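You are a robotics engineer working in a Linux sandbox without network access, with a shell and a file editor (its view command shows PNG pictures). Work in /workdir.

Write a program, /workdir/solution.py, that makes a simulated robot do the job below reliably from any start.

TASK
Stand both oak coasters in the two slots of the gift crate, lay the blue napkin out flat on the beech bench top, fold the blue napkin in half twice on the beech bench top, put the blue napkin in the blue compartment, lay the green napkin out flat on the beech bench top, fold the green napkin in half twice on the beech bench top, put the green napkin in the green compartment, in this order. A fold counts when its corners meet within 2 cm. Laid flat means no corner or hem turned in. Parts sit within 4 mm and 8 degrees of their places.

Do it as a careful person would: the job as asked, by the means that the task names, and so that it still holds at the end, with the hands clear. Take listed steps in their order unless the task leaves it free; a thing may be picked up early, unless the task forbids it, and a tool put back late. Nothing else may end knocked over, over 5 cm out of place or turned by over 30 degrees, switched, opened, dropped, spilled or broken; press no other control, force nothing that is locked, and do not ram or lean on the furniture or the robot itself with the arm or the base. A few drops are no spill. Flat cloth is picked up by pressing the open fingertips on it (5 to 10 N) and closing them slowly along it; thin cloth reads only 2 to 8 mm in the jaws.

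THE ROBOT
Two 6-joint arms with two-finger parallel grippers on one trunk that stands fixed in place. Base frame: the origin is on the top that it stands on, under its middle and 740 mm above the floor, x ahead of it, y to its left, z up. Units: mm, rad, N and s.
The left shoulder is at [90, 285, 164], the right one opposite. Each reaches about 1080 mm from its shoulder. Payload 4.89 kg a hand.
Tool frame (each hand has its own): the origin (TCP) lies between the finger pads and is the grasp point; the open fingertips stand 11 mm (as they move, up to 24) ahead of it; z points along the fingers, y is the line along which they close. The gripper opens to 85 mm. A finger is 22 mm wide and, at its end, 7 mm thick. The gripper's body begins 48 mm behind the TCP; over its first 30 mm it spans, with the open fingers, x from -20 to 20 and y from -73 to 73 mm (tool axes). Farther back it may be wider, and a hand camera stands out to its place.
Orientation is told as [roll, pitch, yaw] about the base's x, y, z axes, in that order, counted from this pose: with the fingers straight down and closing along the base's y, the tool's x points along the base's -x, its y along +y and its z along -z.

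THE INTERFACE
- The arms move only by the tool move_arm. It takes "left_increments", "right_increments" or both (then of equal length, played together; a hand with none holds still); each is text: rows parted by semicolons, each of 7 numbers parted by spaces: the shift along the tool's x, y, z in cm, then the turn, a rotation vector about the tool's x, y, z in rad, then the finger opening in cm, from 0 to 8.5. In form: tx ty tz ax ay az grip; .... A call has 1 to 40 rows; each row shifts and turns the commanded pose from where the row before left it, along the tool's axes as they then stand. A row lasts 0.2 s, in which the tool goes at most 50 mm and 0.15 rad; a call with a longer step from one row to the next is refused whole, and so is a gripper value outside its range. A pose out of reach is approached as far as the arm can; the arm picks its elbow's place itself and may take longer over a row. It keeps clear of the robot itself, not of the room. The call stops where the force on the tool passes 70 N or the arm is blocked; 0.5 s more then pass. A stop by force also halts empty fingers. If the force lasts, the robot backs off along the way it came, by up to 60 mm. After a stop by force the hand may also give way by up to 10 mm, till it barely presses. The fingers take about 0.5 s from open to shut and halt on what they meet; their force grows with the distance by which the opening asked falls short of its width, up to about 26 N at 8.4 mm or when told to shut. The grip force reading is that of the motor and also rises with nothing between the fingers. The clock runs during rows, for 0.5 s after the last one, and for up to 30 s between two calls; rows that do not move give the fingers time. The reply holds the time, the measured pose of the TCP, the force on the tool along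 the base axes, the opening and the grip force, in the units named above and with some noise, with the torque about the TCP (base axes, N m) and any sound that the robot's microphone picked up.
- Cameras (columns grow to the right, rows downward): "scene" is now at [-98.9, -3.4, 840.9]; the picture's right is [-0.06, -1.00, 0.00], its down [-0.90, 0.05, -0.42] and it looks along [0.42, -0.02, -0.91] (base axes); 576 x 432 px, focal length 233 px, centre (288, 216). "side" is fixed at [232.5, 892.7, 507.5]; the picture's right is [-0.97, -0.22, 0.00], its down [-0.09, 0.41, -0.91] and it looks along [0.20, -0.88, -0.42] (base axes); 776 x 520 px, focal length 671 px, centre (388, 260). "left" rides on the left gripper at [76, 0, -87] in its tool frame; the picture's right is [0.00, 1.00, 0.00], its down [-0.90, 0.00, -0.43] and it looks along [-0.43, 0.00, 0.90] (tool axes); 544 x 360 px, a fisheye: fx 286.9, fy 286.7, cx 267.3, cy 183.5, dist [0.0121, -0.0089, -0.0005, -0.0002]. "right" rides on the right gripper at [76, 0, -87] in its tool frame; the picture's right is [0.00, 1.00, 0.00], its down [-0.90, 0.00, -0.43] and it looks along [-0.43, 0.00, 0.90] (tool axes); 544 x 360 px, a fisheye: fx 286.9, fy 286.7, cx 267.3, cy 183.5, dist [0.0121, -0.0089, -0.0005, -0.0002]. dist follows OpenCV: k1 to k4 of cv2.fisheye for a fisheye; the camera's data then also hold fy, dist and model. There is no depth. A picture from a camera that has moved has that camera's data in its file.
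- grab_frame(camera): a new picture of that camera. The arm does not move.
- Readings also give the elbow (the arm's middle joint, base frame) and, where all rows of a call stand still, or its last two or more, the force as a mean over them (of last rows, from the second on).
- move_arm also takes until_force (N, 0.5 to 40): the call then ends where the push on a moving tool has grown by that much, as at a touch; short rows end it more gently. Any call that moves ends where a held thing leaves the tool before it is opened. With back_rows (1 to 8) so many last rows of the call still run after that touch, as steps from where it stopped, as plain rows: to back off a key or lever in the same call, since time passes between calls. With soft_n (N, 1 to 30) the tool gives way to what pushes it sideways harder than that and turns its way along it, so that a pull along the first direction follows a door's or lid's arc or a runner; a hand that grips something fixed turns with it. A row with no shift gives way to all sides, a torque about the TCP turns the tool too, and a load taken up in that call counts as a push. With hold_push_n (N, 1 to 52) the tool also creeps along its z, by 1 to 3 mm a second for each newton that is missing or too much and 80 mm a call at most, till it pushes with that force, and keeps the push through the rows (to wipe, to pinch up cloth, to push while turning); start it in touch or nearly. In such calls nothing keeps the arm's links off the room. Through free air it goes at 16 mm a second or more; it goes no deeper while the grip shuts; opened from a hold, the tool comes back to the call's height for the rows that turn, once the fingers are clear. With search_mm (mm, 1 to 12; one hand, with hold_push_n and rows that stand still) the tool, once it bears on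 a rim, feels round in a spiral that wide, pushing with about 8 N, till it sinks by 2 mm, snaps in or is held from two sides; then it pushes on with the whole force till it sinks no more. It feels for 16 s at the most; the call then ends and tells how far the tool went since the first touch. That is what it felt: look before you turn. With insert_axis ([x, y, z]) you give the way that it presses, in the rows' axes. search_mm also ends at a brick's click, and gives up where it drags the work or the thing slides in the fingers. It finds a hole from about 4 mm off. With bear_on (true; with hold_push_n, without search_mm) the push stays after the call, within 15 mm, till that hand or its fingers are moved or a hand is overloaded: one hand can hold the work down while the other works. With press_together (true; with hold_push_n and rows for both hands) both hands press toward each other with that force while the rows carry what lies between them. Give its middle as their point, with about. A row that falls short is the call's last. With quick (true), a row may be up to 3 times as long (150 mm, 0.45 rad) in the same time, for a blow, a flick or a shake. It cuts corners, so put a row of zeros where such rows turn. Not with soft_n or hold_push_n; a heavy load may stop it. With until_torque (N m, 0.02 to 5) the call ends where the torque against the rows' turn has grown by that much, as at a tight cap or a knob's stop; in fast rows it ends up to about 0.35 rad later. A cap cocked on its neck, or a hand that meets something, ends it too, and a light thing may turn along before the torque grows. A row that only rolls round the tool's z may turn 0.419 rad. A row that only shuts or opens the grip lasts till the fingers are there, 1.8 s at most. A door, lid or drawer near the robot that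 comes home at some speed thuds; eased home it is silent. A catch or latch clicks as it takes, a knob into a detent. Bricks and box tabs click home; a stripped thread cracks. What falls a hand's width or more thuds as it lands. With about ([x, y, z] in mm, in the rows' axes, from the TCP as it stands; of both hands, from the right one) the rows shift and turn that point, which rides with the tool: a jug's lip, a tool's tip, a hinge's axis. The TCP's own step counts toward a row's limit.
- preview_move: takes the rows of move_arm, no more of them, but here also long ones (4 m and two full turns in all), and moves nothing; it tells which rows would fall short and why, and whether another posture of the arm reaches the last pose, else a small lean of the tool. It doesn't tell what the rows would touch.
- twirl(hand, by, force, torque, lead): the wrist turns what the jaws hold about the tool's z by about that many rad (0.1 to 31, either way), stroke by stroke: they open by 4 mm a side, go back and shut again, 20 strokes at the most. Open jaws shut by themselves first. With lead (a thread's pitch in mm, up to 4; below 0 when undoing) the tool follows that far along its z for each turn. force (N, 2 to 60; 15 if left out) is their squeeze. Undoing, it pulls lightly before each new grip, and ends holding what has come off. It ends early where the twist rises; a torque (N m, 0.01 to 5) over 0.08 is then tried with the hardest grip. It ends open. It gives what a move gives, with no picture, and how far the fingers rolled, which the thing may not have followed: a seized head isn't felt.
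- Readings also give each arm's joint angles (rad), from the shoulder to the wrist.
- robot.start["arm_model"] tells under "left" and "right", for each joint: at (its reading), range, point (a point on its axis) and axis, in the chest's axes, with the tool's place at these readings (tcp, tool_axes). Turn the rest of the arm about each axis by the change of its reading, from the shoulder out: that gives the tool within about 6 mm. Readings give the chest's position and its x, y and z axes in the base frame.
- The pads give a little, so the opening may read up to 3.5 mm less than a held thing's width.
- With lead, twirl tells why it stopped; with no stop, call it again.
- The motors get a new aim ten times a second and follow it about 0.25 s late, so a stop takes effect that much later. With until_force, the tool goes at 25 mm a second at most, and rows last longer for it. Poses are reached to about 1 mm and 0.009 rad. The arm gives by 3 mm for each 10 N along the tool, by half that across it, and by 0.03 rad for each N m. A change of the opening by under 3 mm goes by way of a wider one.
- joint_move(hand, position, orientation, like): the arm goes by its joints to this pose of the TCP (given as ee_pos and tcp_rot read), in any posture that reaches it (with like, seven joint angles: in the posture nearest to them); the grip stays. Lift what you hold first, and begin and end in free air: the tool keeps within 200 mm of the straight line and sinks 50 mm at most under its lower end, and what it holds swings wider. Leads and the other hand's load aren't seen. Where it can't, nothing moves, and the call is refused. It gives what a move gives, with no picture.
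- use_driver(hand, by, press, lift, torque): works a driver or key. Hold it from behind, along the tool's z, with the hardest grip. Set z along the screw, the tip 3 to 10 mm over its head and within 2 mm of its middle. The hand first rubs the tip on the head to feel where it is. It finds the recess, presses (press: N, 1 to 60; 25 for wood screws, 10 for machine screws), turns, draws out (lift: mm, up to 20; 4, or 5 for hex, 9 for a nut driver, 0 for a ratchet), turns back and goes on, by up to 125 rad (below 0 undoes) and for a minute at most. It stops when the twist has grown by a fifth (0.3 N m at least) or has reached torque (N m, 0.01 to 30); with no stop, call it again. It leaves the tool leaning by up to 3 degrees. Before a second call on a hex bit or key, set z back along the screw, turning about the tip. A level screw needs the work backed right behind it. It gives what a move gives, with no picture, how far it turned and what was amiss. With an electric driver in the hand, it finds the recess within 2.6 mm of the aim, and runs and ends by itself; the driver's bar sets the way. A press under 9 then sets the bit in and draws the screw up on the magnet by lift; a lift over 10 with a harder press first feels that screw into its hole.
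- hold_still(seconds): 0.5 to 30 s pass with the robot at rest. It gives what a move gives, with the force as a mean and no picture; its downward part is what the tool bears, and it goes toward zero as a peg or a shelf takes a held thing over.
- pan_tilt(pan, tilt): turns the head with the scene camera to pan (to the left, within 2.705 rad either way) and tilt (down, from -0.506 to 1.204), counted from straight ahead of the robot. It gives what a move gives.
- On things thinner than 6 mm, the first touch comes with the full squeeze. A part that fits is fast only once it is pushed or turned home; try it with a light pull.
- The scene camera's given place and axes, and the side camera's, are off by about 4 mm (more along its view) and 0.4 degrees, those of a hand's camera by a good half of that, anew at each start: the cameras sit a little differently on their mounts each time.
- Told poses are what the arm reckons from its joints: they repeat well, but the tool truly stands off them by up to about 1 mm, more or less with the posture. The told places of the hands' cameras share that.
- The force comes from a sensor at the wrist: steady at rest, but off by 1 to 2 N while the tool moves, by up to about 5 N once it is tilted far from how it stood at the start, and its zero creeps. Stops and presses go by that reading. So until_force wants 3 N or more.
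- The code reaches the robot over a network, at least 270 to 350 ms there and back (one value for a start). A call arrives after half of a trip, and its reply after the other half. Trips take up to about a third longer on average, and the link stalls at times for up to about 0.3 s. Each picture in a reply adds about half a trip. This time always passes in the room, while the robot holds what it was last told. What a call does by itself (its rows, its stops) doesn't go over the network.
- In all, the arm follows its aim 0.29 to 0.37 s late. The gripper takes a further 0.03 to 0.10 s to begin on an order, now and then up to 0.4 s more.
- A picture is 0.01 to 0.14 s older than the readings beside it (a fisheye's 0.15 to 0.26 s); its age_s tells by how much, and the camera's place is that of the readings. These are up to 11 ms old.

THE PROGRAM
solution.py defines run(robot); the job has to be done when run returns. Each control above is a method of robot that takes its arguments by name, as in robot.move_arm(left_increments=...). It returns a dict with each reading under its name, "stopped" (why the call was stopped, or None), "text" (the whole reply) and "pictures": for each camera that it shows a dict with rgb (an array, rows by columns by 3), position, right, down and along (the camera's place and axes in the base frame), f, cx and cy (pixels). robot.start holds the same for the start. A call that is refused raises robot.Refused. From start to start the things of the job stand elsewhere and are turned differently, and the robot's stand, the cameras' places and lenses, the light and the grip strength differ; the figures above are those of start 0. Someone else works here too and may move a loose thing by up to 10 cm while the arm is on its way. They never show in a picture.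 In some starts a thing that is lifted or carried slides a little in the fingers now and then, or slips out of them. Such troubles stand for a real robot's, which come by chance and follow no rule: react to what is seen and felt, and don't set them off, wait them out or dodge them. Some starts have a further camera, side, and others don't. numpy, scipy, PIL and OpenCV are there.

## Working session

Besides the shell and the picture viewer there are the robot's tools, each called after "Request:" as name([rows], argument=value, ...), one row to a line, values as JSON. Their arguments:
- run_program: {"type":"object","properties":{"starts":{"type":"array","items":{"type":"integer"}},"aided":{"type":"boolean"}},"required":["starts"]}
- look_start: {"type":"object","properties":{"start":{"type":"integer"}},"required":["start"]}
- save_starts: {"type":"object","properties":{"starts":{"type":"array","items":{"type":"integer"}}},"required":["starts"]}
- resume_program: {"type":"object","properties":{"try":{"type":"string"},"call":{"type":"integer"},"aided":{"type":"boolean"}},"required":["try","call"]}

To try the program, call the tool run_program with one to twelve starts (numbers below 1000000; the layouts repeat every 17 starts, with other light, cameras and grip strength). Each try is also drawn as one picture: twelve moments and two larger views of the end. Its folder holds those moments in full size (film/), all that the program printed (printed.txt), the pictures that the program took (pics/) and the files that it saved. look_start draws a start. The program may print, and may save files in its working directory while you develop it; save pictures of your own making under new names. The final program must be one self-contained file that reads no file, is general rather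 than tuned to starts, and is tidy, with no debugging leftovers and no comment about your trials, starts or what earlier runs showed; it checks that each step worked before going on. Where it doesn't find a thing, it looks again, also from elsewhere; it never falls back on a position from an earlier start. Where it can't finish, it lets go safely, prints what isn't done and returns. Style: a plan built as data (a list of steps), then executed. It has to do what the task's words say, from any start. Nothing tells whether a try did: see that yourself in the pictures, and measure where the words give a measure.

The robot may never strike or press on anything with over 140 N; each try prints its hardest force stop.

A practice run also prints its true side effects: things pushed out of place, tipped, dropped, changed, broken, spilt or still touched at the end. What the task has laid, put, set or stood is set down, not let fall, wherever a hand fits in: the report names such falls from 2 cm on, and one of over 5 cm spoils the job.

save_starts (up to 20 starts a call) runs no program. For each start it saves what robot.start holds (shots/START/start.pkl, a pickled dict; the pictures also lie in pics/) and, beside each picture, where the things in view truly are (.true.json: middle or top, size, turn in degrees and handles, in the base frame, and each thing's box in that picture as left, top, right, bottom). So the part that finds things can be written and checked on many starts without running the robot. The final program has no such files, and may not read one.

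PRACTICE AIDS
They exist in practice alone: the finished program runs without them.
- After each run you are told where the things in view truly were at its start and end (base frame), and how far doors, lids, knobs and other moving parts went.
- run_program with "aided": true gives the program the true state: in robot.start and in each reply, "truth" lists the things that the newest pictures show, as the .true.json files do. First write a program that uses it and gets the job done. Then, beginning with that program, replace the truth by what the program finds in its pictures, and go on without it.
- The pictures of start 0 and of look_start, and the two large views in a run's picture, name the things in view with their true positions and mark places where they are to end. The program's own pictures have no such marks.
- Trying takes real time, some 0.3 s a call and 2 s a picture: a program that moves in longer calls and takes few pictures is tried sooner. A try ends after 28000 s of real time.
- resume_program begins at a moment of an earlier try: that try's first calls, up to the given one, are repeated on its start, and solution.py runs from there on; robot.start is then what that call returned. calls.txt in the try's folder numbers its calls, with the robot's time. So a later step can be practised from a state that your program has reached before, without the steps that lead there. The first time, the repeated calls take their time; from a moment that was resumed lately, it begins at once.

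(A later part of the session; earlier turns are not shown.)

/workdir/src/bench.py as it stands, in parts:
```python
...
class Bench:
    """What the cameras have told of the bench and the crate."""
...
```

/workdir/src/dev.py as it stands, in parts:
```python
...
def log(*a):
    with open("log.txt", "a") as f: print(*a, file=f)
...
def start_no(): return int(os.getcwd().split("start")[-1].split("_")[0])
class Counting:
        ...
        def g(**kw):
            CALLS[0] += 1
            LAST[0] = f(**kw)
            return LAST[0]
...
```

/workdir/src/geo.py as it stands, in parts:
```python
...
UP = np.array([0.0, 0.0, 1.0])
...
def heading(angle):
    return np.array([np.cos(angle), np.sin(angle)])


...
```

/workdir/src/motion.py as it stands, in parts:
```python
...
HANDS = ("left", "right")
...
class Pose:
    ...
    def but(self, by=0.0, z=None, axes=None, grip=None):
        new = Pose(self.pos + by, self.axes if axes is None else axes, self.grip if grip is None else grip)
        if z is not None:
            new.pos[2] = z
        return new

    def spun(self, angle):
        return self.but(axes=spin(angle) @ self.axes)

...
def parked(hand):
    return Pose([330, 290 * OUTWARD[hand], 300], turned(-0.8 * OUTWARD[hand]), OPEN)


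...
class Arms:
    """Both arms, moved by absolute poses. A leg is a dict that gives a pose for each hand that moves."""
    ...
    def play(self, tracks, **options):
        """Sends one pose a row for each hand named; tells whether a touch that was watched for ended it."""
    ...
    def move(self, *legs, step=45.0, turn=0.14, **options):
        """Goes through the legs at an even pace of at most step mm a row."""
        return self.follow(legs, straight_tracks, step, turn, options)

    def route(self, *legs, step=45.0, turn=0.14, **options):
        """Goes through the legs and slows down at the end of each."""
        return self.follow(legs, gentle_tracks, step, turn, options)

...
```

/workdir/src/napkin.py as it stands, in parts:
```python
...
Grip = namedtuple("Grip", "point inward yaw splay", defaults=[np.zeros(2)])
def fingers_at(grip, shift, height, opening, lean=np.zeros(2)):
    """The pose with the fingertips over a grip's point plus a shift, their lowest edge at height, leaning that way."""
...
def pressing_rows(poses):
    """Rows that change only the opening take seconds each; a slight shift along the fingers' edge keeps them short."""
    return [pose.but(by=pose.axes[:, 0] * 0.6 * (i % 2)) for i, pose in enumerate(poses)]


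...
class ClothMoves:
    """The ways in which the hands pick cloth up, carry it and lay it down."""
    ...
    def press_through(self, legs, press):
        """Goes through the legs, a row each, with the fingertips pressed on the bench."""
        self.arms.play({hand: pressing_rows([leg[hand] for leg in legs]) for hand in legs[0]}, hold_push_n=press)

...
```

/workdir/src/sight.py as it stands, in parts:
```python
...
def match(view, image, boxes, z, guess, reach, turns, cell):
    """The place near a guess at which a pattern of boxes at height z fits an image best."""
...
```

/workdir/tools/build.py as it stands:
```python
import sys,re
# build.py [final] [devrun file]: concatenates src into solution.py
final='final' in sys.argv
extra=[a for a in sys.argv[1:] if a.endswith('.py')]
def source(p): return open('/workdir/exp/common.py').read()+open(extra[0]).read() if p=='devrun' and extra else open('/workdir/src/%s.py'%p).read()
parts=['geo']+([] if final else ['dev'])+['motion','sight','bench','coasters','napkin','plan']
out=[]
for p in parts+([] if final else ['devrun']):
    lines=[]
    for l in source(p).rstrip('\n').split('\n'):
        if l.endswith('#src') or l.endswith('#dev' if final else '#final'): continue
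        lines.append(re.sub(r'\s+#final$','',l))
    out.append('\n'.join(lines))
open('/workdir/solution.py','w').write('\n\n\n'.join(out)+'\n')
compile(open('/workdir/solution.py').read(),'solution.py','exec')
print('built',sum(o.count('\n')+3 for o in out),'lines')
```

```bash
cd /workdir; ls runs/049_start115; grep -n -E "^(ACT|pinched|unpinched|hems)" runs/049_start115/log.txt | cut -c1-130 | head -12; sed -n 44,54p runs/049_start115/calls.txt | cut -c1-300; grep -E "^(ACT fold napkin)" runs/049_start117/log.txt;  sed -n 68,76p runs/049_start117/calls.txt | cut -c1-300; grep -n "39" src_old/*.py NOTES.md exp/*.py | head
```

```text
calls.txt
film
film.png
log.txt
pics
printed.txt
snaps
solution.py
8:ACT lay napkin t 38.2 call 18
9:hems []  lays 0
11:pinched t 58.8 R [359, -352, 25] o2.0 f[1, 0, 2] TRUE [([[452,-403,1],[528,-398,1],[510,-353,3],[359,-339,0]],0.23,57.0)]
17:ACT lay napkin t 108.9 call 48
18:hems [(1.1, [[215.0, 89.0], [238.0, -115.0]])]  lays 0
19:pinched t 142.1 L [216, 89, 25] o1.6 f[-7, 6, 35] R [239, -114, 25] o0.0 f[1, 0, 1] TRUE [([[138,94,2],[239,119,1],[284,-132,3]
20:unpinched t 152.9 L [215, 90, 23] o44.8 f[-2, 0, 5] R [238, -115, 23] o43.6 f[-1, -1, 4] TRUE [([[133,93,2],[259,122,1],[288,-1
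24:ACT lay napkin t 165.4 call 58
25:hems []  lays 0
27:pinched t 185.8 L [111, 88, 26] o8.4 f[0, -1, 9] TRUE [([[123,101,4],[243,135,1],[284,-119,1],[130,-122,2]],0.66,37.0)]
33:ACT lay napkin t 239.3 call 88
34:hems [(4.5, [[139.0, -108.0], [208.0, 45.0]])]  lays 0
44 103.2 s move_arm
45 106.8 s move_arm
46 107.1 s grab_frame
47 108.9 s move_arm
48 109.2 s grab_frame
49 114.9 s move_arm
50 116.4 s move_arm
51 142.1 s move_arm
52 143.2 s move_arm
53 152.9 s move_arm
54 154.7 s move_arm
ACT fold napkin t 196.5 call 79
ACT fold napkin t 534.4 call 205
68 174.9 s move_arm
69 176.7 s move_arm
70 178.5 s move_arm
71 181.2 s move_arm
72 183.1 s move_arm
73 187.1 s move_arm
74 188.7 s move_arm
75 190.6 s move_arm
76 194.2 s move_arm
src_old/cloth.py:124:        found = [o for o in patches(view, self.colour, z) if o.middle[0] < 390 and abs(o.middle[1]) < 280]
src_old/napkin_047.py:509:        self.pinch(grips, opening=39.0, press=9.0)
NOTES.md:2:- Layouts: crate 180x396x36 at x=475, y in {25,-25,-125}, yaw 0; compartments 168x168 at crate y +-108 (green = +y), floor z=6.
```

```bash
cd /workdir; python3 - <<'E'
import glob,re,collections,numpy as np
D=collections.defaultdict(list)
for d in sorted(glob.glob('runs/049_*')):
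    T=[float(l.split()[1]) for l in open(d+'/calls.txt') if re.match(r'\d+ [\d.]+ s',l)]
    kind=''
    for l in open(d+'/log.txt'):
        if l.startswith('ACT'): kind=l[4:].split(' napkin')[0]
        if l.startswith('tip '): kind='tip'
        m=re.match(r'(pinched|unpinched) t ([\d.]+)',l)
        if m:
            t=float(m[2]); i=min(range(len(T)),key=lambda i:abs(T[i]-t))
            D[kind,m[1]].append((round(T[i]-T[i-1],1),[int(x) for x in re.findall(r'f\[-?\d+, -?\d+, (-?\d+)\]',l)]))
for k,v in D.items(): print(k,len(v),' '.join('%s%s'%(a,str(b).replace(' ','')) for a,b in v[:16]))
E
```

```text
('tip', 'pinched') 26 6.0[4] 10.8[7] 4.8[6] 5.8[4] 6.0[7] 9.5[8] 5.4[2] 4.9[1] 4.7[3] 10.6[17] 13.1[27] 5.1[9] 6.0[9] 10.4[2] 9.5[9] 6.1[7]
('lay', 'pinched') 28 12.9[29,4] 10.2[15,1] 16.1[1,2] 20.4[1,1] 10.4[7,6] 19.3[2,8] 17.6[6,12] 23.5[0,10] 24.4[38,2] 14.8[0,2] 22.2[32,8] 21.5[-1,2] 20.4[0,1] 22.1[0,1] 13.9[2,6] 25.7[35,1]
('lay', 'unpinched') 37 4.7[4,4] 4.7[3,4] 4.8[3,4] 4.8[4,4] 4.8[4] 4.9[4] 4.8[3,3] 4.8[4,4] 4.7[3] 4.8[11] 4.8[4,4] 4.8[4,4] 4.9[3] 4.8[4,4] 4.8[4,4] 4.7[4]
('fold', 'pinched') 19 6.3[8,11] 9.5[9,8] 10.0[13,8] 5.0[7,8] 10.5[8,10] 15.4[7,7] 10.2[8,7] 11.4[9,10] 11.0[6,9] 6.2[9,8] 8.3[8,8] 10.4[8,10] 11.2[9,8] 10.9[7,9] 10.7[9,9] 10.9[7,9]
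('fold again', 'pinched') 19 5.1[26,24] 4.6[29,16] 4.6[4,2] 4.6[31,15] 4.6[15,17] 5.1[3,6] 4.6[26,12] 4.7[36,6] 5.2[8,4] 4.6[3,3] 4.7[16,3] 4.6[3,15] 4.6[2,24] 4.7[7,2] 4.7[22,17] 4.5[5,9]
('iron', 'unpinched') 19 4.8[2,4] 4.8[-1,1] 4.8[1,4] 4.8[3,0] 4.7[0,0] 4.9[6,4] 4.8[0,-1] 4.8[0,0] 5.4[5,5] 4.9[4,1] 5.5[6,3] 5.4[3,8] 4.7[0,-1] 5.6[4,0] 4.8[0,-1] 4.7[0,1]
('settle', 'pinched') 14 4.6[8] 4.6[8] 5.2[8] 4.6[8] 5.1[7] 4.5[8] 4.6[8] 4.7[8] 4.7[7] 4.6[8] 4.6[8] 4.7[6] 4.5[8] 4.6[8]
('settle', 'unpinched') 14 4.7[4] 4.9[4] 4.9[4] 4.8[4] 4.8[3] 4.7[4] 4.8[4] 4.9[4] 4.8[4] 4.8[3] 4.9[4] 4.8[3] 4.7[3] 4.8[3]
('put', 'pinched') 19 4.6[8] 4.5[10] 4.5[9] 4.6[9] 5.1[7] 4.7[8] 4.5[10] 4.6[7] 4.6[9] 4.7[8] 4.7[8] 4.6[9] 4.6[9] 4.7[9] 4.7[8] 4.5[7]
('put', 'unpinched') 19 4.8[4] 4.8[3] 4.8[4] 4.8[5] 4.7[3] 4.8[3] 4.7[3] 4.9[3] 4.7[6] 4.9[3] 4.9[3] 4.8[4] 4.7[4] 4.9[3] 4.9[3] 4.7[3]
('bend_back', 'pinched') 5 4.6[6,6] 4.6[8,8] 4.6[6,8] 4.5[8,7] 4.7[8,4]
('bend_back', 'unpinched') 5 4.7[4,4] 4.8[5,4] 4.8[4,4] 4.7[4,3] 4.9[4,4]
```

```bash
cd /workdir; cp src/napkin.py src_old/napkin_049.py; cat > exp/e50.py <<'E'
def run(robot):
    st = start_no(); robot = Counting(robot)
    arms = Arms(robot); bench = Bench(arms); moves = ClothMoves(bench)
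    grips = {"left": Grip(np.array([140., 45]), heading(0), -np.pi / 2, np.array([0, 0.12])), "right": Grip(np.array([140., -37]), heading(0), np.pi / 2, np.array([0, -0.22]))}
    def at(height, gap=40.0, slide=1.0): return {h: fingers_at(g, g.inward * slide * (40 - gap) / 2, height, gap) for h, g in grips.items()}
    t0 = [0]
    def rep(tag):
        r = arms.reply
        log(tag, "dt %.1f" % (r["t"] - t0[0]), *["| z%.1f aim%.1f o%.1f f%s" % (r[h + "_ee_pos"][2], arms.aim[h].pos[2], r[h + "_opening"], np.round(r[h + "_wrist_force"], 1)) for h in HANDS]); t0[0] = r["t"]
    try:
        arms.route({h: parked(h) for h in HANDS}, at(125), at(18)); arms.move(at(18), at(18), at(18)); rep("air")
        if st % 3 == 0:
            for n in (1, 2, 3, 4, 5, 6, 7, 9, 12):
                arms.move(at(18), step=8); arms.move(at(4), step=5, until_force=8); t0[0] = arms.reply["t"]
                moves.press_through([at(4)] * n, 8); rep("push %d" % n)
        if st % 3 == 1:
            for depth in (2, 0, -1, -2, -3):
                arms.move(at(depth), step=5); rep("depth %d" % depth)
            for slide in (1.0, 0.0):
                arms.move(at(18, 40), step=8); arms.move(at(-2), step=5); rep("start")
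                for gap in (30, 20, 10, 0):
                    arms.play({h: pressing_rows([at(-2, g, slide)[h] for g in (gap + 5, gap)]) for h in HANDS}); rep("slide %d gap %d" % (slide, gap))
                arms.move(at(18, 0), step=8)
        if st % 3 == 2:
            for dither, roll, push in ((0.6, 0, 0), (1.1, 0, 0), (2.1, 0, 0), (0, 0.012, 0), (1.1, 0, 8), (2.1, 0, 8)):
                arms.move(at(18, 40), step=8); arms.move(at(-2), step=5); rep("start")
                legs = [at(-2, g, 0) for g in list(np.linspace(35, 0, 8)) + [0, 0]]
                arms.play({h: [l[h].but(by=l[h].axes[:, 0] * dither * ((i + 1) % 2)).spun(roll * ((i + 1) % 2)) for i, l in enumerate(legs)] for h in HANDS}, **(dict(hold_push_n=push) if push else {})); rep("dither %.1f roll %.3f push %d" % (dither, roll, push))
                arms.move(at(18, 0), step=8)
        arms.move(at(40), step=8)
    except Exception: log("CRASH", traceback.format_exc()[-900:]); print("crash")
E
python3 tools/build.py exp/e50.py
```

```text
built 1580 lines
```

Request:
run_program(starts=[108,109,110], aided=true)

```text
start 108: the program ran to its end; ended at 56 s after 30 calls; force stops 0; side effects: none; picture: runs/050_start108/film.png
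truly, at the start (base frame, mm): oak coaster middle [492.0, 460.0, 53.0], turned 24.0 degrees; oak coaster middle [469.0, 512.0, 53.0], turned 24.0 degrees; blue napkin middle [455.0, -279.0, 21.0], its own corners [[453.0, -302.0, 1.0], [528.0, -297.0, 2.0], [520.0, -264.0, 9.0], [360.0, -245.0, 1.0]], 23% lying open; beech bench top top [325.0, -25.0, 0.0], turned -90.0 degrees; blue compartment top [475.0, -133.0, 6.0], turned 0.0 degrees; green napkin middle [494.0, 255.0, 18.0], its own corners [[499.0, 240.0, 1.0], [571.0, 270.0, 2.0], [562.0, 234.0, 27.0], [448.0, 218.0, 8.0]], 18% lying open; green compartment top [475.0, 83.0, 6.0], turned 0.0 degrees; plywood gift crate middle [475.0, -25.0, 18.0], turned 0.0 degrees
truly, at the end (base frame, mm): oak coaster middle [492.0, 460.0, 53.0], turned 24.0 degrees; oak coaster middle [469.0, 512.0, 53.0], turned 24.0 degrees; blue napkin middle [455.0, -279.0, 21.0], its own corners [[453.0, -302.0, 1.0], [528.0, -297.0, 2.0], [520.0, -264.0, 9.0], [360.0, -245.0, 1.0]], 23% lying open; beech bench top top [325.0, -25.0, 0.0], turned -90.0 degrees; blue compartment top [475.0, -133.0, 6.0], turned 0.0 degrees; green napkin middle [494.0, 255.0, 18.0], its own corners [[499.0, 240.0, 1.0], [571.0, 270.0, 2.0], [562.0, 234.0, 27.0], [448.0, 218.0, 8.0]], 18% lying open; green compartment top [475.0, 83.0, 6.0], turned 0.0 degrees; plywood gift crate middle [475.0, -25.0, 18.0], turned 0.0 degrees; yellow t-shirt middle [269.0, 402.0, 32.0], its own corners (two of the hem, then the upper outer ends) [[306.0, 487.0, 2.0], [179.0, 388.0, 2.0], [253.0, 363.0, 1.0], [357.0, 439.0, 1.0]], the middle of its top edge [317.0, 330.0, 13.0], 21% lying open; red t-shirt middle [270.0, -451.0, 34.0], its own corners (two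 of the hem, then the upper outer ends) [[357.0, -486.0, 2.0], [258.0, -359.0, 2.0], [233.0, -434.0, 1.0], [309.0, -537.0, 1.0]], the middle of its top edge [200.0, -497.0, 10.0], 21% lying open

start 109: the program ran to its end; ended at 22 s after 12 calls; force stops 1, the hardest at 70 N; side effects: none; picture: runs/050_start109/film.png
truly, at the start (base frame, mm): oak coaster middle [607.0, 344.0, 53.0], turned -2.0 degrees; oak coaster middle [609.0, 400.0, 53.0], turned -2.0 degrees; blue napkin middle [455.0, -279.0, 21.0], its own corners [[453.0, -302.0, 1.0], [528.0, -297.0, 2.0], [520.0, -264.0, 9.0], [360.0, -245.0, 1.0]], 23% lying open; beech bench top top [325.0, -25.0, 0.0], turned -90.0 degrees; blue compartment top [475.0, -133.0, 6.0], turned 0.0 degrees; green napkin middle [478.0, 249.0, 13.0], its own corners [[502.0, 227.0, 1.0], [565.0, 269.0, 11.0], [560.0, 286.0, 4.0], [340.0, 278.0, 1.0]], 39% lying open; green compartment top [475.0, 83.0, 6.0], turned 0.0 degrees; light switch rocker middle [736.0, 300.0, 403.0], turned to 7.0 degrees (shut -7.0, open 7.0); plywood gift crate middle [475.0, -25.0, 18.0], turned 0.0 degrees; coaster holder middle [608.0, 372.0, 12.0], turned -2.0 degrees; yellow t-shirt middle [271.0, 400.0, 33.0], its own corners (two of the hem, then the upper outer ends) [[306.0, 487.0, 2.0], [179.0, 386.0, 2.0], [253.0, 363.0, 1.0], [357.0, 439.0, 1.0]], the middle of its top edge [317.0, 329.0, 10.0], 21% lying open; folded teal t-shirt middle [522.0, -516.0, 30.0], turned -90.0 degrees; folded teal t-shirt middle [525.0, -514.0, 10.0], turned -91.0 degrees
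truly, at the end (base frame, mm): oak coaster middle [607.0, 344.0, 53.0], turned -2.0 degrees; oak coaster middle [609.0, 400.0, 53.0], turned -2.0 degrees; blue napkin middle [455.0, -279.0, 21.0], its own corners [[453.0, -302.0, 1.0], [528.0, -297.0, 2.0], [520.0, -264.0, 9.0], [360.0, -245.0, 1.0]], 23% lying open; beech bench top top [325.0, -25.0, 0.0], turned -90.0 degrees; blue compartment top [475.0, -133.0, 6.0], turned 0.0 degrees; green napkin middle [478.0, 249.0, 13.0], its own corners [[502.0, 227.0, 1.0], [565.0, 269.0, 11.0], [560.0, 286.0, 4.0], [340.0, 278.0, 1.0]], 39% lying open; green compartment top [475.0, 83.0, 6.0], turned 0.0 degrees; plywood gift crate middle [475.0, -25.0, 18.0], turned 0.0 degrees; yellow t-shirt middle [271.0, 400.0, 33.0], its own corners (two of the hem, then the upper outer ends) [[306.0, 487.0, 2.0], [179.0, 386.0, 2.0], [253.0, 363.0, 1.0], [357.0, 439.0, 1.0]], the middle of its top edge [317.0, 329.0, 10.0], 21% lying open; red t-shirt middle [270.0, -451.0, 34.0], its own corners (two of the hem, then the upper outer ends) [[357.0, -486.0, 2.0], [258.0, -359.0, 2.0], [233.0, -434.0, 1.0], [309.0, -537.0, 1.0]], the middle of its top edge [200.0, -497.0, 10.0], 21% lying open
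truly, parts that move: light switch rocker turns from -7 (shut) to 7 (open) degrees: 7 at the start, 7 to 7 on the way, 7 at the end
crash

start 110: the program ran to its end; ended at 31 s after 9 calls; force stops 1, the hardest at 70 N; side effects: none; picture: runs/050_start110/film.png
truly, at the start (base frame, mm): oak coaster middle [510.0, 307.0, 53.0], turned 0.0 degrees; oak coaster middle [510.0, 363.0, 53.0], turned 0.0 degrees; blue napkin middle [455.0, -378.0, 21.0], its own corners [[453.0, -402.0, 1.0], [529.0, -397.0, 2.0], [520.0, -364.0, 9.0], [360.0, -345.0, 1.0]], 23% lying open; beech bench top top [325.0, -125.0, 0.0], turned -90.0 degrees; blue compartment top [475.0, -233.0, 6.0], turned 0.0 degrees; green napkin middle [479.0, 170.0, 22.0], its own corners [[479.0, 156.0, 2.0], [544.0, 190.0, 21.0], [539.0, 153.0, 41.0], [401.0, 160.0, 3.0]], 17% lying open; green compartment top [475.0, -17.0, 6.0], turned 0.0 degrees; light switch rocker middle [735.0, 200.0, 403.0], turned to 7.0 degrees (shut -7.0, open 7.0); coaster holder middle [510.0, 335.0, 12.0], turned 0.0 degrees; folded teal t-shirt middle [522.0, -616.0, 30.0], turned -89.0 degrees; folded teal t-shirt middle [525.0, -614.0, 10.0], turned -91.0 degrees; plywood gift crate middle [475.0, -125.0, 18.0], turned 0.0 degrees; yellow t-shirt middle [270.0, 300.0, 33.0], its own corners (two of the hem, then the upper outer ends) [[306.0, 387.0, 2.0], [179.0, 286.0, 2.0], [253.0, 263.0, 1.0], [357.0, 339.0, 1.0]], the middle of its top edge [317.0, 230.0, 10.0], 21% lying open; red t-shirt middle [270.0, -551.0, 34.0], its own corners (two of the hem, then the upper outer ends) [[357.0, -586.0, 2.0], [258.0, -459.0, 2.0], [233.0, -534.0, 1.0], [309.0, -637.0, 1.0]], the middle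 of its top edge [200.0, -597.0, 10.0], 21% lying open
truly, at the end (base frame, mm): oak coaster middle [510.0, 307.0, 53.0], turned 0.0 degrees; oak coaster middle [510.0, 363.0, 53.0], turned 0.0 degrees; blue napkin middle [455.0, -378.0, 21.0], its own corners [[453.0, -402.0, 1.0], [529.0, -397.0, 2.0], [520.0, -364.0, 9.0], [360.0, -345.0, 1.0]], 23% lying open; beech bench top top [325.0, -125.0, 0.0], turned -90.0 degrees; blue compartment top [475.0, -233.0, 6.0], turned 0.0 degrees; green napkin middle [479.0, 170.0, 22.0], its own corners [[479.0, 156.0, 2.0], [544.0, 190.0, 21.0], [539.0, 153.0, 41.0], [401.0, 160.0, 3.0]], 17% lying open; green compartment top [475.0, -17.0, 6.0], turned 0.0 degrees; yellow t-shirt middle [270.0, 300.0, 33.0], its own corners (two of the hem, then the upper outer ends) [[306.0, 387.0, 2.0], [179.0, 286.0, 2.0], [253.0, 263.0, 1.0], [357.0, 339.0, 1.0]], the middle of its top edge [317.0, 230.0, 10.0], 21% lying open; plywood gift crate middle [475.0, -125.0, 18.0], turned 0.0 degrees
truly, parts that move: light switch rocker turns from -7 (shut) to 7 (open) degrees: 7 at the start, 7 to 7 on the way, 7 at the end
crash
```

```bash
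cd /workdir; cat runs/050_*/log.txt
```

```text
air dt 7.8 | z41.9 aim42.0 o39.9 f[-0.7  0.  -0.3] | z43.0 aim42.7 o39.9 f[ 0.4 -0.6  1.2]
push 1 dt 1.2 | z25.7 aim25.7 o39.9 f[-0.8 -0.2  0.2] | z26.7 aim26.7 o39.9 f[ 0.5 -0.6  1. ]
push 2 dt 1.3 | z23.5 aim23.5 o39.9 f[-0.4  0.3  2.5] | z26.1 aim26.1 o39.9 f[ 0.6 -0.7  1.2]
push 3 dt 1.5 | z23.5 aim23.5 o40.3 f[-2.1  2.   8.5] | z26.1 aim26.1 o39.9 f[ 0.6 -0.7  1.4]
push 4 dt 1.7 | z23.3 aim23.3 o40.3 f[-1.8  1.7  8.4] | z24.2 aim24.2 o39.9 f[0.5 0.4 2.8]
push 5 dt 1.9 | z23.6 aim23.6 o39.9 f[-1.4  1.4  6. ] | z24.3 aim24.3 o39.9 f[ 0.  -2.8  5.4]
push 6 dt 2.1 | z23.6 aim23.6 o40.3 f[-1.6  1.7  8.8] | z24.2 aim24.2 o40.3 f[-0.8 -1.1  7.4]
push 7 dt 2.4 | z23.6 aim23.6 o40.3 f[-0.7  1.6  8.6] | z24.3 aim24.3 o39.9 f[-0.1 -0.9  7.6]
push 9 dt 2.8 | z23.6 aim23.6 o39.9 f[-0.8  4.5  9.3] | z24.3 aim24.3 o39.9 f[ 0.  -1.9  7.7]
push 12 dt 3.4 | z23.4 aim23.4 o39.9 f[-1.8  1.5  9. ] | z24.3 aim24.3 o40.3 f[-0.3 -1.3  7.5]
air dt 6.8 | z42.7 aim42.0 o40.3 f[0.4 0.2 0.1] | z43.0 aim42.7 o39.6 f[ 0.1 -0.3 -0.1]
depth 2 dt 1.8 | z26.3 aim26.0 o40.3 f[0.2 0.  0.2] | z27.4 aim26.7 o39.6 f[-0.2 -0.9  0.9]
depth 0 dt 1.2 | z24.5 aim24.0 o40.3 f[ 0.2 -0.1 -0.1] | z24.5 aim24.7 o39.6 f[-0.2 -0.8  0.3]
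depth -1 dt 1.1 | z23.6 aim23.0 o40.3 f[ 0.6 -0.1  0.5] | z24.3 aim23.7 o39.6 f[-0.5 -1.6  2.9]
depth -2 dt 1.2 | z23.5 aim22.0 o40.7 f[0.4 0.3 2.9] | z24.3 aim22.7 o39.6 f[-0.4 -1.6  3. ]
depth -3 dt 1.4 | z23.4 aim21.0 o40.7 f[0.1 0.9 5.9] | z24.2 aim21.7 o39.6 f[-0.8 -2.1  6.2]
start dt 3.4 | z23.4 aim22.0 o40.7 f[0.5 0.  4. ] | z24.2 aim22.7 o39.6 f[-0.3 -1.1  4.9]
slide 1 gap 30 dt 1.5 | z24.4 aim23.1 o29.9 f[-3.6 -1.   6.4] | z25.1 aim23.7 o31.0 f[-4.4 -1.3  6.4]
slide 1 gap 20 dt 2.0 | z25.1 aim23.7 o20.5 f[-3.8  0.2  6.5] | z25.9 aim24.3 o20.2 f[-2.  -1.7  6.3]
STOP stopped in row 2 (right hand): the force on the tool passed its limit at 70 N (the readings are from after the stop); the commanded pose is now the measured one
CRASH Traceback (most recent call last):
  File "solution.py", line 1569, in run
    arms.play({h: pressing_rows([at(-2, g, slide)[h] for g in (gap + 5, gap)]) for h in HANDS}); rep("slide %d gap %d" % (slide, gap))
    ~~~~~~~~~^^^^^^^^^^^^^^^^^^^^^^^^^^^^^^^^^^^^^^^^^^^^^^^^^^^^^^^^^^^^^^^^^^^^^^^^^^^^^^^^^^
  File "solution.py", line 365, in play
    raise Trouble(stop)
<run_path>.Trouble: stopped in row 2 (right hand): the force on the tool passed its limit at 70 N (the readings are from after the stop); the commanded pose is now the measured one

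air dt 6.4 | z42.1 aim42.0 o40.0 f[0.1 0.2 0.5] | z43.0 aim42.7 o40.0 f[ 0.  -0.1  0.7]
start dt 2.9 | z23.2 aim22.0 o40.5 f[-0.6  0.   4.4] | z24.5 aim22.7 o40.0 f[-0.2 -0.5  4.1]
dither 0.6 roll 0.000 push 0 dt 14.0 | z24.6 aim23.7 o0.0 f[-1.   2.7  7.3] | z25.8 aim24.4 o0.0 f[-0.7  0.1  5.1]
start dt 5.1 | z23.3 aim22.0 o40.5 f[0.  1.2 4.4] | z24.2 aim22.7 o40.5 f[-0.6  0.2  6.4]
STOP stopped in row 8 (right hand): the force on the tool passed its limit at 70 N (the readings are from after the stop); the commanded pose is now the measured one
CRASH Traceback (most recent call last):
  File "solution.py", line 1575, in run
    arms.play({h: [l[h].but(by=l[h].axes[:, 0] * dither * ((i + 1) % 2)).spun(roll * ((i + 1) % 2)) for i, l in enumerate(legs)] for h in HANDS}, **(dict(hold_push_n=push) if push else {})); rep("dither %.1f roll %.3f push %d" % (dither, roll, push))
    ~~~~~~~~~^^^^^^^^^^^^^^^^^^^^^^^^^^^^^^^^^^^^^^^^^^^^^^^^^^^^^^^^^^^^^^^^^^^^^^^^^^^^^^^^^^^^^^^^^^^^^^^^^^^^^^^^^^^^^^^^^^^^^^^^^^^^^^^^^^^^^^^^^^^^^^^^^^^^^^^^^^^^^^^^^^^^^^^^^^^^^^^^
  File "solution.py", line 365, in play
    raise Trouble(stop)
<run_path>.Trouble: stopped in row 8 (right hand): the force on the tool passed its limit at 70 N (the readings are from after the stop); the commanded pose is now the measured one
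```

```bash
cd /workdir; cat > exp/e51.py <<'E'
def run(robot):
    st = start_no(); robot = Counting(robot); k = st % 6
    arms = Arms(robot); bench = Bench(arms); moves = ClothMoves(bench)
    grips = {"left": Grip(np.array([140., 45]), heading(0), -np.pi / 2, np.array([0, 0.12])), "right": Grip(np.array([140., -37]), heading(0), np.pi / 2, np.array([0, -0.22]))}
    if k == 2: grips = {"left": Grip(np.array([125., 60]), heading(np.pi / 2), 0), "right": Grip(np.array([330., 60]), heading(np.pi / 2), 0)}
    opening = 39.0 if k == 1 else 40.0
    def at(height, gap=opening, slide=1.0): return {h: fingers_at(g, g.inward * slide * (opening - gap) / 2, height, gap) for h, g in grips.items()}
    t0 = [0]
    def rep(tag):
        r = arms.reply
        log(k, tag, "dt %.1f" % (r["t"] - t0[0]), *["| z%.1f o%.1f f%.0f" % (r[h + "_ee_pos"][2], r[h + "_opening"], r[h + "_wrist_force"][2]) for h in HANDS]); t0[0] = r["t"]
    arms.route({h: parked(h) for h in HANDS}, at(125), at(18))
    for _ in range(7):
        try:
            arms.move(at(18), step=8); arms.move(at(3), step=8); t0[0] = arms.reply["t"]
            if k < 3: moves.press_through([at(3, g) for g in [opening] * 7 + list(np.linspace(opening, 0, 9)) + [0, 0]], 8)
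            if k == 3:
                moves.press_through([at(3, g) for g in [opening] * 7 + [34, 28, 22, 16]], 8); rep("half")
                level = {h: arms.aim[h].pos[2] - at(3, 16)[h].pos[2] - 0.5 for h in HANDS}
                arms.move(*[{h: p.but(by=level[h] * UP) for h, p in at(3, g).items()} for g in (0, 0)])
            if k == 4: moves.press_through([at(3, g) for g in [opening] * 7 + [30, 20, 0, 0, 0]], 8)
            if k == 5: moves.press_through([at(3, g) for g in [opening] * 7 + list(np.linspace(opening, 0, 13)) + [0, 0]], 8)
            rep("end")
        except Trouble as e: rep("STOPPED")
        arms.move({h: arms.aim[h].but(by=14 * UP) for h in HANDS}, step=8)
    arms.move(at(40), step=8)
E
python3 tools/build.py exp/e51.py
```

```text
built 1575 lines
```

Request:
run_program(starts=[108,109,110,111,112,113], aided=true)

```text
start 108: the program ran to its end; ended at 64 s after 30 calls; force stops 6, the hardest at 70 N; side effects: none; picture: runs/051_start108/film.png
truly, at the start (base frame, mm): oak coaster middle [492.0, 460.0, 53.0], turned 24.0 degrees; oak coaster middle [469.0, 512.0, 53.0], turned 24.0 degrees; blue napkin middle [455.0, -279.0, 21.0], its own corners [[453.0, -302.0, 1.0], [528.0, -297.0, 2.0], [520.0, -264.0, 9.0], [360.0, -245.0, 1.0]], 23% lying open; beech bench top top [325.0, -25.0, 0.0], turned -90.0 degrees; blue compartment top [475.0, -133.0, 6.0], turned 0.0 degrees; green napkin middle [494.0, 255.0, 18.0], its own corners [[499.0, 240.0, 1.0], [571.0, 270.0, 2.0], [562.0, 234.0, 27.0], [448.0, 218.0, 8.0]], 18% lying open; green compartment top [475.0, 83.0, 6.0], turned 0.0 degrees; plywood gift crate middle [475.0, -25.0, 18.0], turned 0.0 degrees
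truly, at the end (base frame, mm): oak coaster middle [492.0, 460.0, 53.0], turned 24.0 degrees; oak coaster middle [469.0, 512.0, 53.0], turned 24.0 degrees; blue napkin middle [455.0, -279.0, 21.0], its own corners [[453.0, -302.0, 1.0], [528.0, -297.0, 2.0], [520.0, -264.0, 9.0], [360.0, -245.0, 1.0]], 23% lying open; beech bench top top [325.0, -25.0, 0.0], turned -90.0 degrees; blue compartment top [475.0, -133.0, 6.0], turned 0.0 degrees; green napkin middle [494.0, 255.0, 18.0], its own corners [[499.0, 240.0, 1.0], [571.0, 270.0, 2.0], [562.0, 234.0, 27.0], [448.0, 218.0, 8.0]], 18% lying open; green compartment top [475.0, 83.0, 6.0], turned 0.0 degrees; plywood gift crate middle [475.0, -25.0, 18.0], turned 0.0 degrees; yellow t-shirt middle [269.0, 402.0, 32.0], its own corners (two of the hem, then the upper outer ends) [[306.0, 487.0, 2.0], [179.0, 388.0, 2.0], [253.0, 363.0, 1.0], [357.0, 439.0, 1.0]], the middle of its top edge [317.0, 330.0, 13.0], 21% lying open; red t-shirt middle [270.0, -451.0, 34.0], its own corners (two of the hem, then the upper outer ends) [[357.0, -486.0, 2.0], [258.0, -359.0, 2.0], [233.0, -434.0, 1.0], [309.0, -537.0, 1.0]], the middle of its top edge [200.0, -497.0, 10.0], 21% lying open

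start 109: the program ran to its end; ended at 67 s after 30 calls; force stops 6, the hardest at 70 N; side effects: none; picture: runs/051_start109/film.png
truly, at the start (base frame, mm): oak coaster middle [607.0, 344.0, 53.0], turned -2.0 degrees; oak coaster middle [609.0, 400.0, 53.0], turned -2.0 degrees; blue napkin middle [455.0, -279.0, 21.0], its own corners [[453.0, -302.0, 1.0], [528.0, -297.0, 2.0], [520.0, -264.0, 9.0], [360.0, -245.0, 1.0]], 23% lying open; beech bench top top [325.0, -25.0, 0.0], turned -90.0 degrees; blue compartment top [475.0, -133.0, 6.0], turned 0.0 degrees; green napkin middle [478.0, 249.0, 13.0], its own corners [[502.0, 227.0, 1.0], [565.0, 269.0, 11.0], [560.0, 286.0, 4.0], [340.0, 278.0, 1.0]], 39% lying open; green compartment top [475.0, 83.0, 6.0], turned 0.0 degrees; light switch rocker middle [736.0, 300.0, 403.0], turned to 7.0 degrees (shut -7.0, open 7.0); plywood gift crate middle [475.0, -25.0, 18.0], turned 0.0 degrees; coaster holder middle [608.0, 372.0, 12.0], turned -2.0 degrees; yellow t-shirt middle [271.0, 400.0, 33.0], its own corners (two of the hem, then the upper outer ends) [[306.0, 487.0, 2.0], [179.0, 386.0, 2.0], [253.0, 363.0, 1.0], [357.0, 439.0, 1.0]], the middle of its top edge [317.0, 329.0, 10.0], 21% lying open; folded teal t-shirt middle [522.0, -516.0, 30.0], turned -90.0 degrees; folded teal t-shirt middle [525.0, -514.0, 10.0], turned -91.0 degrees
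truly, at the end (base frame, mm): oak coaster middle [607.0, 344.0, 53.0], turned -2.0 degrees; oak coaster middle [609.0, 400.0, 53.0], turned -2.0 degrees; blue napkin middle [455.0, -279.0, 21.0], its own corners [[453.0, -302.0, 1.0], [528.0, -297.0, 2.0], [520.0, -264.0, 9.0], [360.0, -245.0, 1.0]], 23% lying open; beech bench top top [325.0, -25.0, 0.0], turned -90.0 degrees; blue compartment top [475.0, -133.0, 6.0], turned 0.0 degrees; green napkin middle [478.0, 249.0, 13.0], its own corners [[502.0, 227.0, 1.0], [565.0, 269.0, 11.0], [560.0, 286.0, 4.0], [340.0, 278.0, 1.0]], 39% lying open; green compartment top [475.0, 83.0, 6.0], turned 0.0 degrees; plywood gift crate middle [475.0, -25.0, 18.0], turned 0.0 degrees; yellow t-shirt middle [271.0, 400.0, 33.0], its own corners (two of the hem, then the upper outer ends) [[306.0, 487.0, 2.0], [179.0, 386.0, 2.0], [253.0, 363.0, 1.0], [357.0, 439.0, 1.0]], the middle of its top edge [317.0, 329.0, 10.0], 21% lying open; red t-shirt middle [270.0, -451.0, 34.0], its own corners (two of the hem, then the upper outer ends) [[357.0, -486.0, 2.0], [258.0, -359.0, 2.0], [233.0, -434.0, 1.0], [309.0, -537.0, 1.0]], the middle of its top edge [200.0, -497.0, 10.0], 21% lying open
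truly, parts that move: light switch rocker turns from -7 (shut) to 7 (open) degrees: 7 at the start, 7 to 7 on the way, 7 at the end

start 110: the program ran to its end; ended at 68 s after 30 calls; force stops 0; side effects: none; picture: runs/051_start110/film.png
truly, at the start (base frame, mm): oak coaster middle [510.0, 307.0, 53.0], turned 0.0 degrees; oak coaster middle [510.0, 363.0, 53.0], turned 0.0 degrees; blue napkin middle [455.0, -378.0, 21.0], its own corners [[453.0, -402.0, 1.0], [529.0, -397.0, 2.0], [520.0, -364.0, 9.0], [360.0, -345.0, 1.0]], 23% lying open; beech bench top top [325.0, -125.0, 0.0], turned -90.0 degrees; blue compartment top [475.0, -233.0, 6.0], turned 0.0 degrees; green napkin middle [479.0, 170.0, 22.0], its own corners [[479.0, 156.0, 2.0], [544.0, 190.0, 21.0], [539.0, 153.0, 41.0], [401.0, 160.0, 3.0]], 17% lying open; green compartment top [475.0, -17.0, 6.0], turned 0.0 degrees; light switch rocker middle [735.0, 200.0, 403.0], turned to 7.0 degrees (shut -7.0, open 7.0); coaster holder middle [510.0, 335.0, 12.0], turned 0.0 degrees; folded teal t-shirt middle [522.0, -616.0, 30.0], turned -89.0 degrees; folded teal t-shirt middle [525.0, -614.0, 10.0], turned -91.0 degrees; plywood gift crate middle [475.0, -125.0, 18.0], turned 0.0 degrees; yellow t-shirt middle [270.0, 300.0, 33.0], its own corners (two of the hem, then the upper outer ends) [[306.0, 387.0, 2.0], [179.0, 286.0, 2.0], [253.0, 263.0, 1.0], [357.0, 339.0, 1.0]], the middle of its top edge [317.0, 230.0, 10.0], 21% lying open; red t-shirt middle [270.0, -551.0, 34.0], its own corners (two of the hem, then the upper outer ends) [[357.0, -586.0, 2.0], [258.0, -459.0, 2.0], [233.0, -534.0, 1.0], [309.0, -637.0, 1.0]], the middle of its top edge [200.0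, -597.0, 10.0], 21% lying open
truly, at the end (base frame, mm): oak coaster middle [510.0, 307.0, 53.0], turned 0.0 degrees; oak coaster middle [510.0, 363.0, 53.0], turned 0.0 degrees; blue napkin middle [455.0, -378.0, 21.0], its own corners [[453.0, -402.0, 1.0], [529.0, -397.0, 2.0], [520.0, -364.0, 9.0], [360.0, -345.0, 1.0]], 23% lying open; beech bench top top [325.0, -125.0, 0.0], turned -90.0 degrees; blue compartment top [475.0, -233.0, 6.0], turned 0.0 degrees; green napkin middle [479.0, 170.0, 22.0], its own corners [[479.0, 156.0, 2.0], [544.0, 190.0, 21.0], [539.0, 153.0, 41.0], [401.0, 160.0, 3.0]], 17% lying open; green compartment top [475.0, -17.0, 6.0], turned 0.0 degrees; plywood gift crate middle [475.0, -125.0, 18.0], turned 0.0 degrees; yellow t-shirt middle [270.0, 300.0, 33.0], its own corners (two of the hem, then the upper outer ends) [[306.0, 387.0, 2.0], [179.0, 286.0, 2.0], [253.0, 263.0, 1.0], [357.0, 339.0, 1.0]], the middle of its top edge [317.0, 230.0, 10.0], 21% lying open; coaster holder middle [510.0, 335.0, 12.0], turned 0.0 degrees
truly, parts that move: light switch rocker turns from -7 (shut) to 7 (open) degrees: 7 at the start, 7 to 7 on the way, 7 at the end

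start 111: the program ran to its end; ended at 63 s after 32 calls; force stops 7, the hardest at 70 N; side effects: none; picture: runs/051_start111/film.png
truly, at the start (base frame, mm): oak coaster middle [468.0, 382.0, 53.0], turned -5.0 degrees; oak coaster middle [472.0, 438.0, 53.0], turned -5.0 degrees; blue napkin middle [455.0, -278.0, 21.0], its own corners [[453.0, -302.0, 1.0], [529.0, -297.0, 2.0], [520.0, -264.0, 9.0], [360.0, -245.0, 1.0]], 23% lying open; beech bench top top [325.0, -25.0, 0.0], turned -90.0 degrees; blue compartment top [475.0, -133.0, 6.0], turned 0.0 degrees; green napkin middle [489.0, 275.0, 16.0], its own corners [[471.0, 253.0, 10.0], [571.0, 287.0, 3.0], [556.0, 305.0, 6.0], [357.0, 273.0, 2.0]], 31% lying open; green compartment top [475.0, 83.0, 6.0], turned 0.0 degrees; light switch rocker middle [735.0, 300.0, 403.0], turned to 7.0 degrees (shut -7.0, open 7.0); coaster holder middle [470.0, 410.0, 12.0], turned -5.0 degrees; plywood gift crate middle [475.0, -25.0, 18.0], turned 0.0 degrees; yellow t-shirt middle [270.0, 400.0, 33.0], its own corners (two of the hem, then the upper outer ends) [[306.0, 487.0, 2.0], [178.0, 386.0, 2.0], [253.0, 363.0, 1.0], [357.0, 439.0, 1.0]], the middle of its top edge [317.0, 330.0, 10.0], 21% lying open
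truly, at the end (base frame, mm): oak coaster middle [468.0, 382.0, 53.0], turned -5.0 degrees; oak coaster middle [472.0, 438.0, 53.0], turned -5.0 degrees; blue napkin middle [455.0, -278.0, 21.0], its own corners [[453.0, -302.0, 1.0], [529.0, -297.0, 2.0], [520.0, -264.0, 9.0], [360.0, -245.0, 1.0]], 23% lying open; beech bench top top [325.0, -25.0, 0.0], turned -90.0 degrees; blue compartment top [475.0, -133.0, 6.0], turned 0.0 degrees; green napkin middle [489.0, 275.0, 16.0], its own corners [[471.0, 253.0, 10.0], [571.0, 287.0, 3.0], [556.0, 305.0, 6.0], [357.0, 273.0, 2.0]], 31% lying open; green compartment top [475.0, 83.0, 6.0], turned 0.0 degrees; plywood gift crate middle [475.0, -25.0, 18.0], turned 0.0 degrees; yellow t-shirt middle [270.0, 400.0, 33.0], its own corners (two of the hem, then the upper outer ends) [[306.0, 487.0, 2.0], [178.0, 386.0, 2.0], [253.0, 363.0, 1.0], [357.0, 439.0, 1.0]], the middle of its top edge [317.0, 330.0, 10.0], 21% lying open; red t-shirt middle [270.0, -451.0, 34.0], its own corners (two of the hem, then the upper outer ends) [[357.0, -486.0, 2.0], [258.0, -359.0, 2.0], [233.0, -434.0, 1.0], [309.0, -537.0, 1.0]], the middle of its top edge [200.0, -497.0, 10.0], 21% lying open
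truly, parts that move: light switch rocker turns from -7 (shut) to 7 (open) degrees: 7 at the start, 7 to 7 on the way, 7 at the end

start 112: the program ran to its end; ended at 58 s after 30 calls; force stops 7, the hardest at 70 N; side effects: none; picture: runs/051_start112/film.png
truly, at the start (base frame, mm): oak coaster middle [592.0, 317.0, 53.0], turned -8.0 degrees; oak coaster middle [599.0, 372.0, 53.0], turned -8.0 degrees; blue napkin middle [455.0, -378.0, 21.0], its own corners [[453.0, -402.0, 1.0], [529.0, -397.0, 2.0], [520.0, -364.0, 9.0], [360.0, -345.0, 1.0]], 23% lying open; beech bench top top [325.0, -125.0, 0.0], turned -90.0 degrees; blue compartment top [475.0, -233.0, 6.0], turned 0.0 degrees; green napkin middle [494.0, 186.0, 22.0], its own corners [[496.0, 163.0, 4.0], [579.0, 159.0, 1.0], [552.0, 153.0, 52.0], [403.0, 256.0, 1.0]], 22% lying open; green compartment top [475.0, -17.0, 6.0], turned 0.0 degrees; light switch rocker middle [735.0, 200.0, 403.0], turned to 7.0 degrees (shut -7.0, open 7.0); coaster holder middle [596.0, 345.0, 12.0], turned -8.0 degrees; plywood gift crate middle [475.0, -125.0, 18.0], turned 0.0 degrees; folded teal t-shirt middle [522.0, -616.0, 30.0], turned -89.0 degrees; folded teal t-shirt middle [525.0, -614.0, 10.0], turned -91.0 degrees; red t-shirt middle [270.0, -551.0, 34.0], its own corners (two of the hem, then the upper outer ends) [[357.0, -586.0, 2.0], [258.0, -459.0, 2.0], [233.0, -534.0, 1.0], [309.0, -637.0, 1.0]], the middle of its top edge [200.0, -597.0, 10.0], 21% lying open; door lever middle [772.0, 612.0, 281.0], turned to -0.0 degrees (shut 0.0, open 40.0)
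truly, at the end (base frame, mm): oak coaster middle [592.0, 317.0, 53.0], turned -8.0 degrees; oak coaster middle [599.0, 372.0, 53.0], turned -8.0 degrees; blue napkin middle [455.0, -378.0, 21.0], its own corners [[453.0, -402.0, 1.0], [529.0, -397.0, 2.0], [520.0, -364.0, 9.0], [360.0, -345.0, 1.0]], 23% lying open; beech bench top top [325.0, -125.0, 0.0], turned -90.0 degrees; blue compartment top [475.0, -233.0, 6.0], turned 0.0 degrees; green napkin middle [494.0, 186.0, 22.0], its own corners [[496.0, 163.0, 4.0], [579.0, 159.0, 1.0], [552.0, 153.0, 52.0], [403.0, 256.0, 1.0]], 22% lying open; green compartment top [475.0, -17.0, 6.0], turned 0.0 degrees; yellow t-shirt middle [270.0, 300.0, 33.0], its own corners (two of the hem, then the upper outer ends) [[306.0, 387.0, 2.0], [179.0, 286.0, 2.0], [253.0, 263.0, 1.0], [357.0, 339.0, 1.0]], the middle of its top edge [317.0, 230.0, 10.0], 21% lying open; plywood gift crate middle [475.0, -125.0, 18.0], turned 0.0 degrees
truly, parts that move: light switch rocker turns from -7 (shut) to 7 (open) degrees: 7 at the start, 7 to 7 on the way, 7 at the end; door lever turns from 0 (shut) to 40 (open) degrees: -0 at the start, -0 to -0 on the way, -0 at the end

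start 113: the program ran to its end; ended at 70 s after 30 calls; force stops 6, the hardest at 70 N; side effects: none; picture: runs/051_start113/film.png
truly, at the start (base frame, mm): oak coaster middle [536.0, 483.0, 53.0], turned -30.0 degrees; oak coaster middle [564.0, 531.0, 53.0], turned -30.0 degrees; blue napkin middle [455.0, -229.0, 21.0], its own corners [[453.0, -252.0, 1.0], [528.0, -247.0, 2.0], [520.0, -214.0, 9.0], [360.0, -195.0, 1.0]], 23% lying open; beech bench top top [325.0, 25.0, 0.0], turned -90.0 degrees; blue compartment top [475.0, -83.0, 6.0], turned 0.0 degrees; green napkin middle [494.0, 305.0, 18.0], its own corners [[484.0, 291.0, 1.0], [560.0, 274.0, 1.0], [576.0, 318.0, 4.0], [365.0, 326.0, 1.0]], 29% lying open; green compartment top [475.0, 133.0, 6.0], turned 0.0 degrees; light switch rocker middle [736.0, 350.0, 403.0], turned to 7.0 degrees (shut -7.0, open 7.0); coaster holder middle [550.0, 507.0, 12.0], turned -30.0 degrees; plywood gift crate middle [475.0, 25.0, 18.0], turned 0.0 degrees; yellow t-shirt middle [271.0, 450.0, 33.0], its own corners (two of the hem, then the upper outer ends) [[306.0, 537.0, 2.0], [179.0, 436.0, 2.0], [253.0, 413.0, 1.0], [357.0, 489.0, 1.0]], the middle of its top edge [317.0, 379.0, 10.0], 21% lying open; folded teal t-shirt middle [522.0, -466.0, 30.0], turned -90.0 degrees; folded teal t-shirt middle [525.0, -464.0, 10.0], turned -91.0 degrees; red t-shirt middle [270.0, -401.0, 34.0], its own corners (two of the hem, then the upper outer ends) [[357.0, -436.0, 2.0], [258.0, -309.0, 2.0], [233.0, -384.0, 1.0], [309.0, -487.0, 1.0]], the middle of its top edge [200.0, -447.0, 10.0], 21% lying open; door lever middle [772.0, 761.0, 281.0], turned to -0.0 degrees (shut 0.0, open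 40.0)
truly, at the end (base frame, mm): oak coaster middle [536.0, 483.0, 53.0], turned -30.0 degrees; oak coaster middle [564.0, 531.0, 53.0], turned -30.0 degrees; blue napkin middle [455.0, -229.0, 21.0], its own corners [[453.0, -252.0, 1.0], [528.0, -247.0, 2.0], [520.0, -214.0, 9.0], [360.0, -195.0, 1.0]], 23% lying open; beech bench top top [325.0, 25.0, 0.0], turned -90.0 degrees; blue compartment top [475.0, -83.0, 6.0], turned 0.0 degrees; green napkin middle [494.0, 305.0, 18.0], its own corners [[484.0, 291.0, 1.0], [560.0, 274.0, 1.0], [576.0, 318.0, 4.0], [365.0, 326.0, 1.0]], 29% lying open; green compartment top [475.0, 133.0, 6.0], turned 0.0 degrees; plywood gift crate middle [475.0, 25.0, 18.0], turned 0.0 degrees; red t-shirt middle [270.0, -401.0, 34.0], its own corners (two of the hem, then the upper outer ends) [[357.0, -436.0, 2.0], [258.0, -309.0, 2.0], [233.0, -384.0, 1.0], [309.0, -487.0, 1.0]], the middle of its top edge [200.0, -447.0, 10.0], 21% lying open; yellow t-shirt middle [271.0, 450.0, 33.0], its own corners (two of the hem, then the upper outer ends) [[306.0, 537.0, 2.0], [179.0, 436.0, 2.0], [253.0, 413.0, 1.0], [357.0, 489.0, 1.0]], the middle of its top edge [317.0, 379.0, 10.0], 21% lying open
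truly, parts that move: light switch rocker turns from -7 (shut) to 7 (open) degrees: 7 at the start, 7 to 7 on the way, 7 at the end; door lever turns from 0 (shut) to 40 (open) degrees: -0 at the start, -0 to -0 on the way, -0 at the end
```

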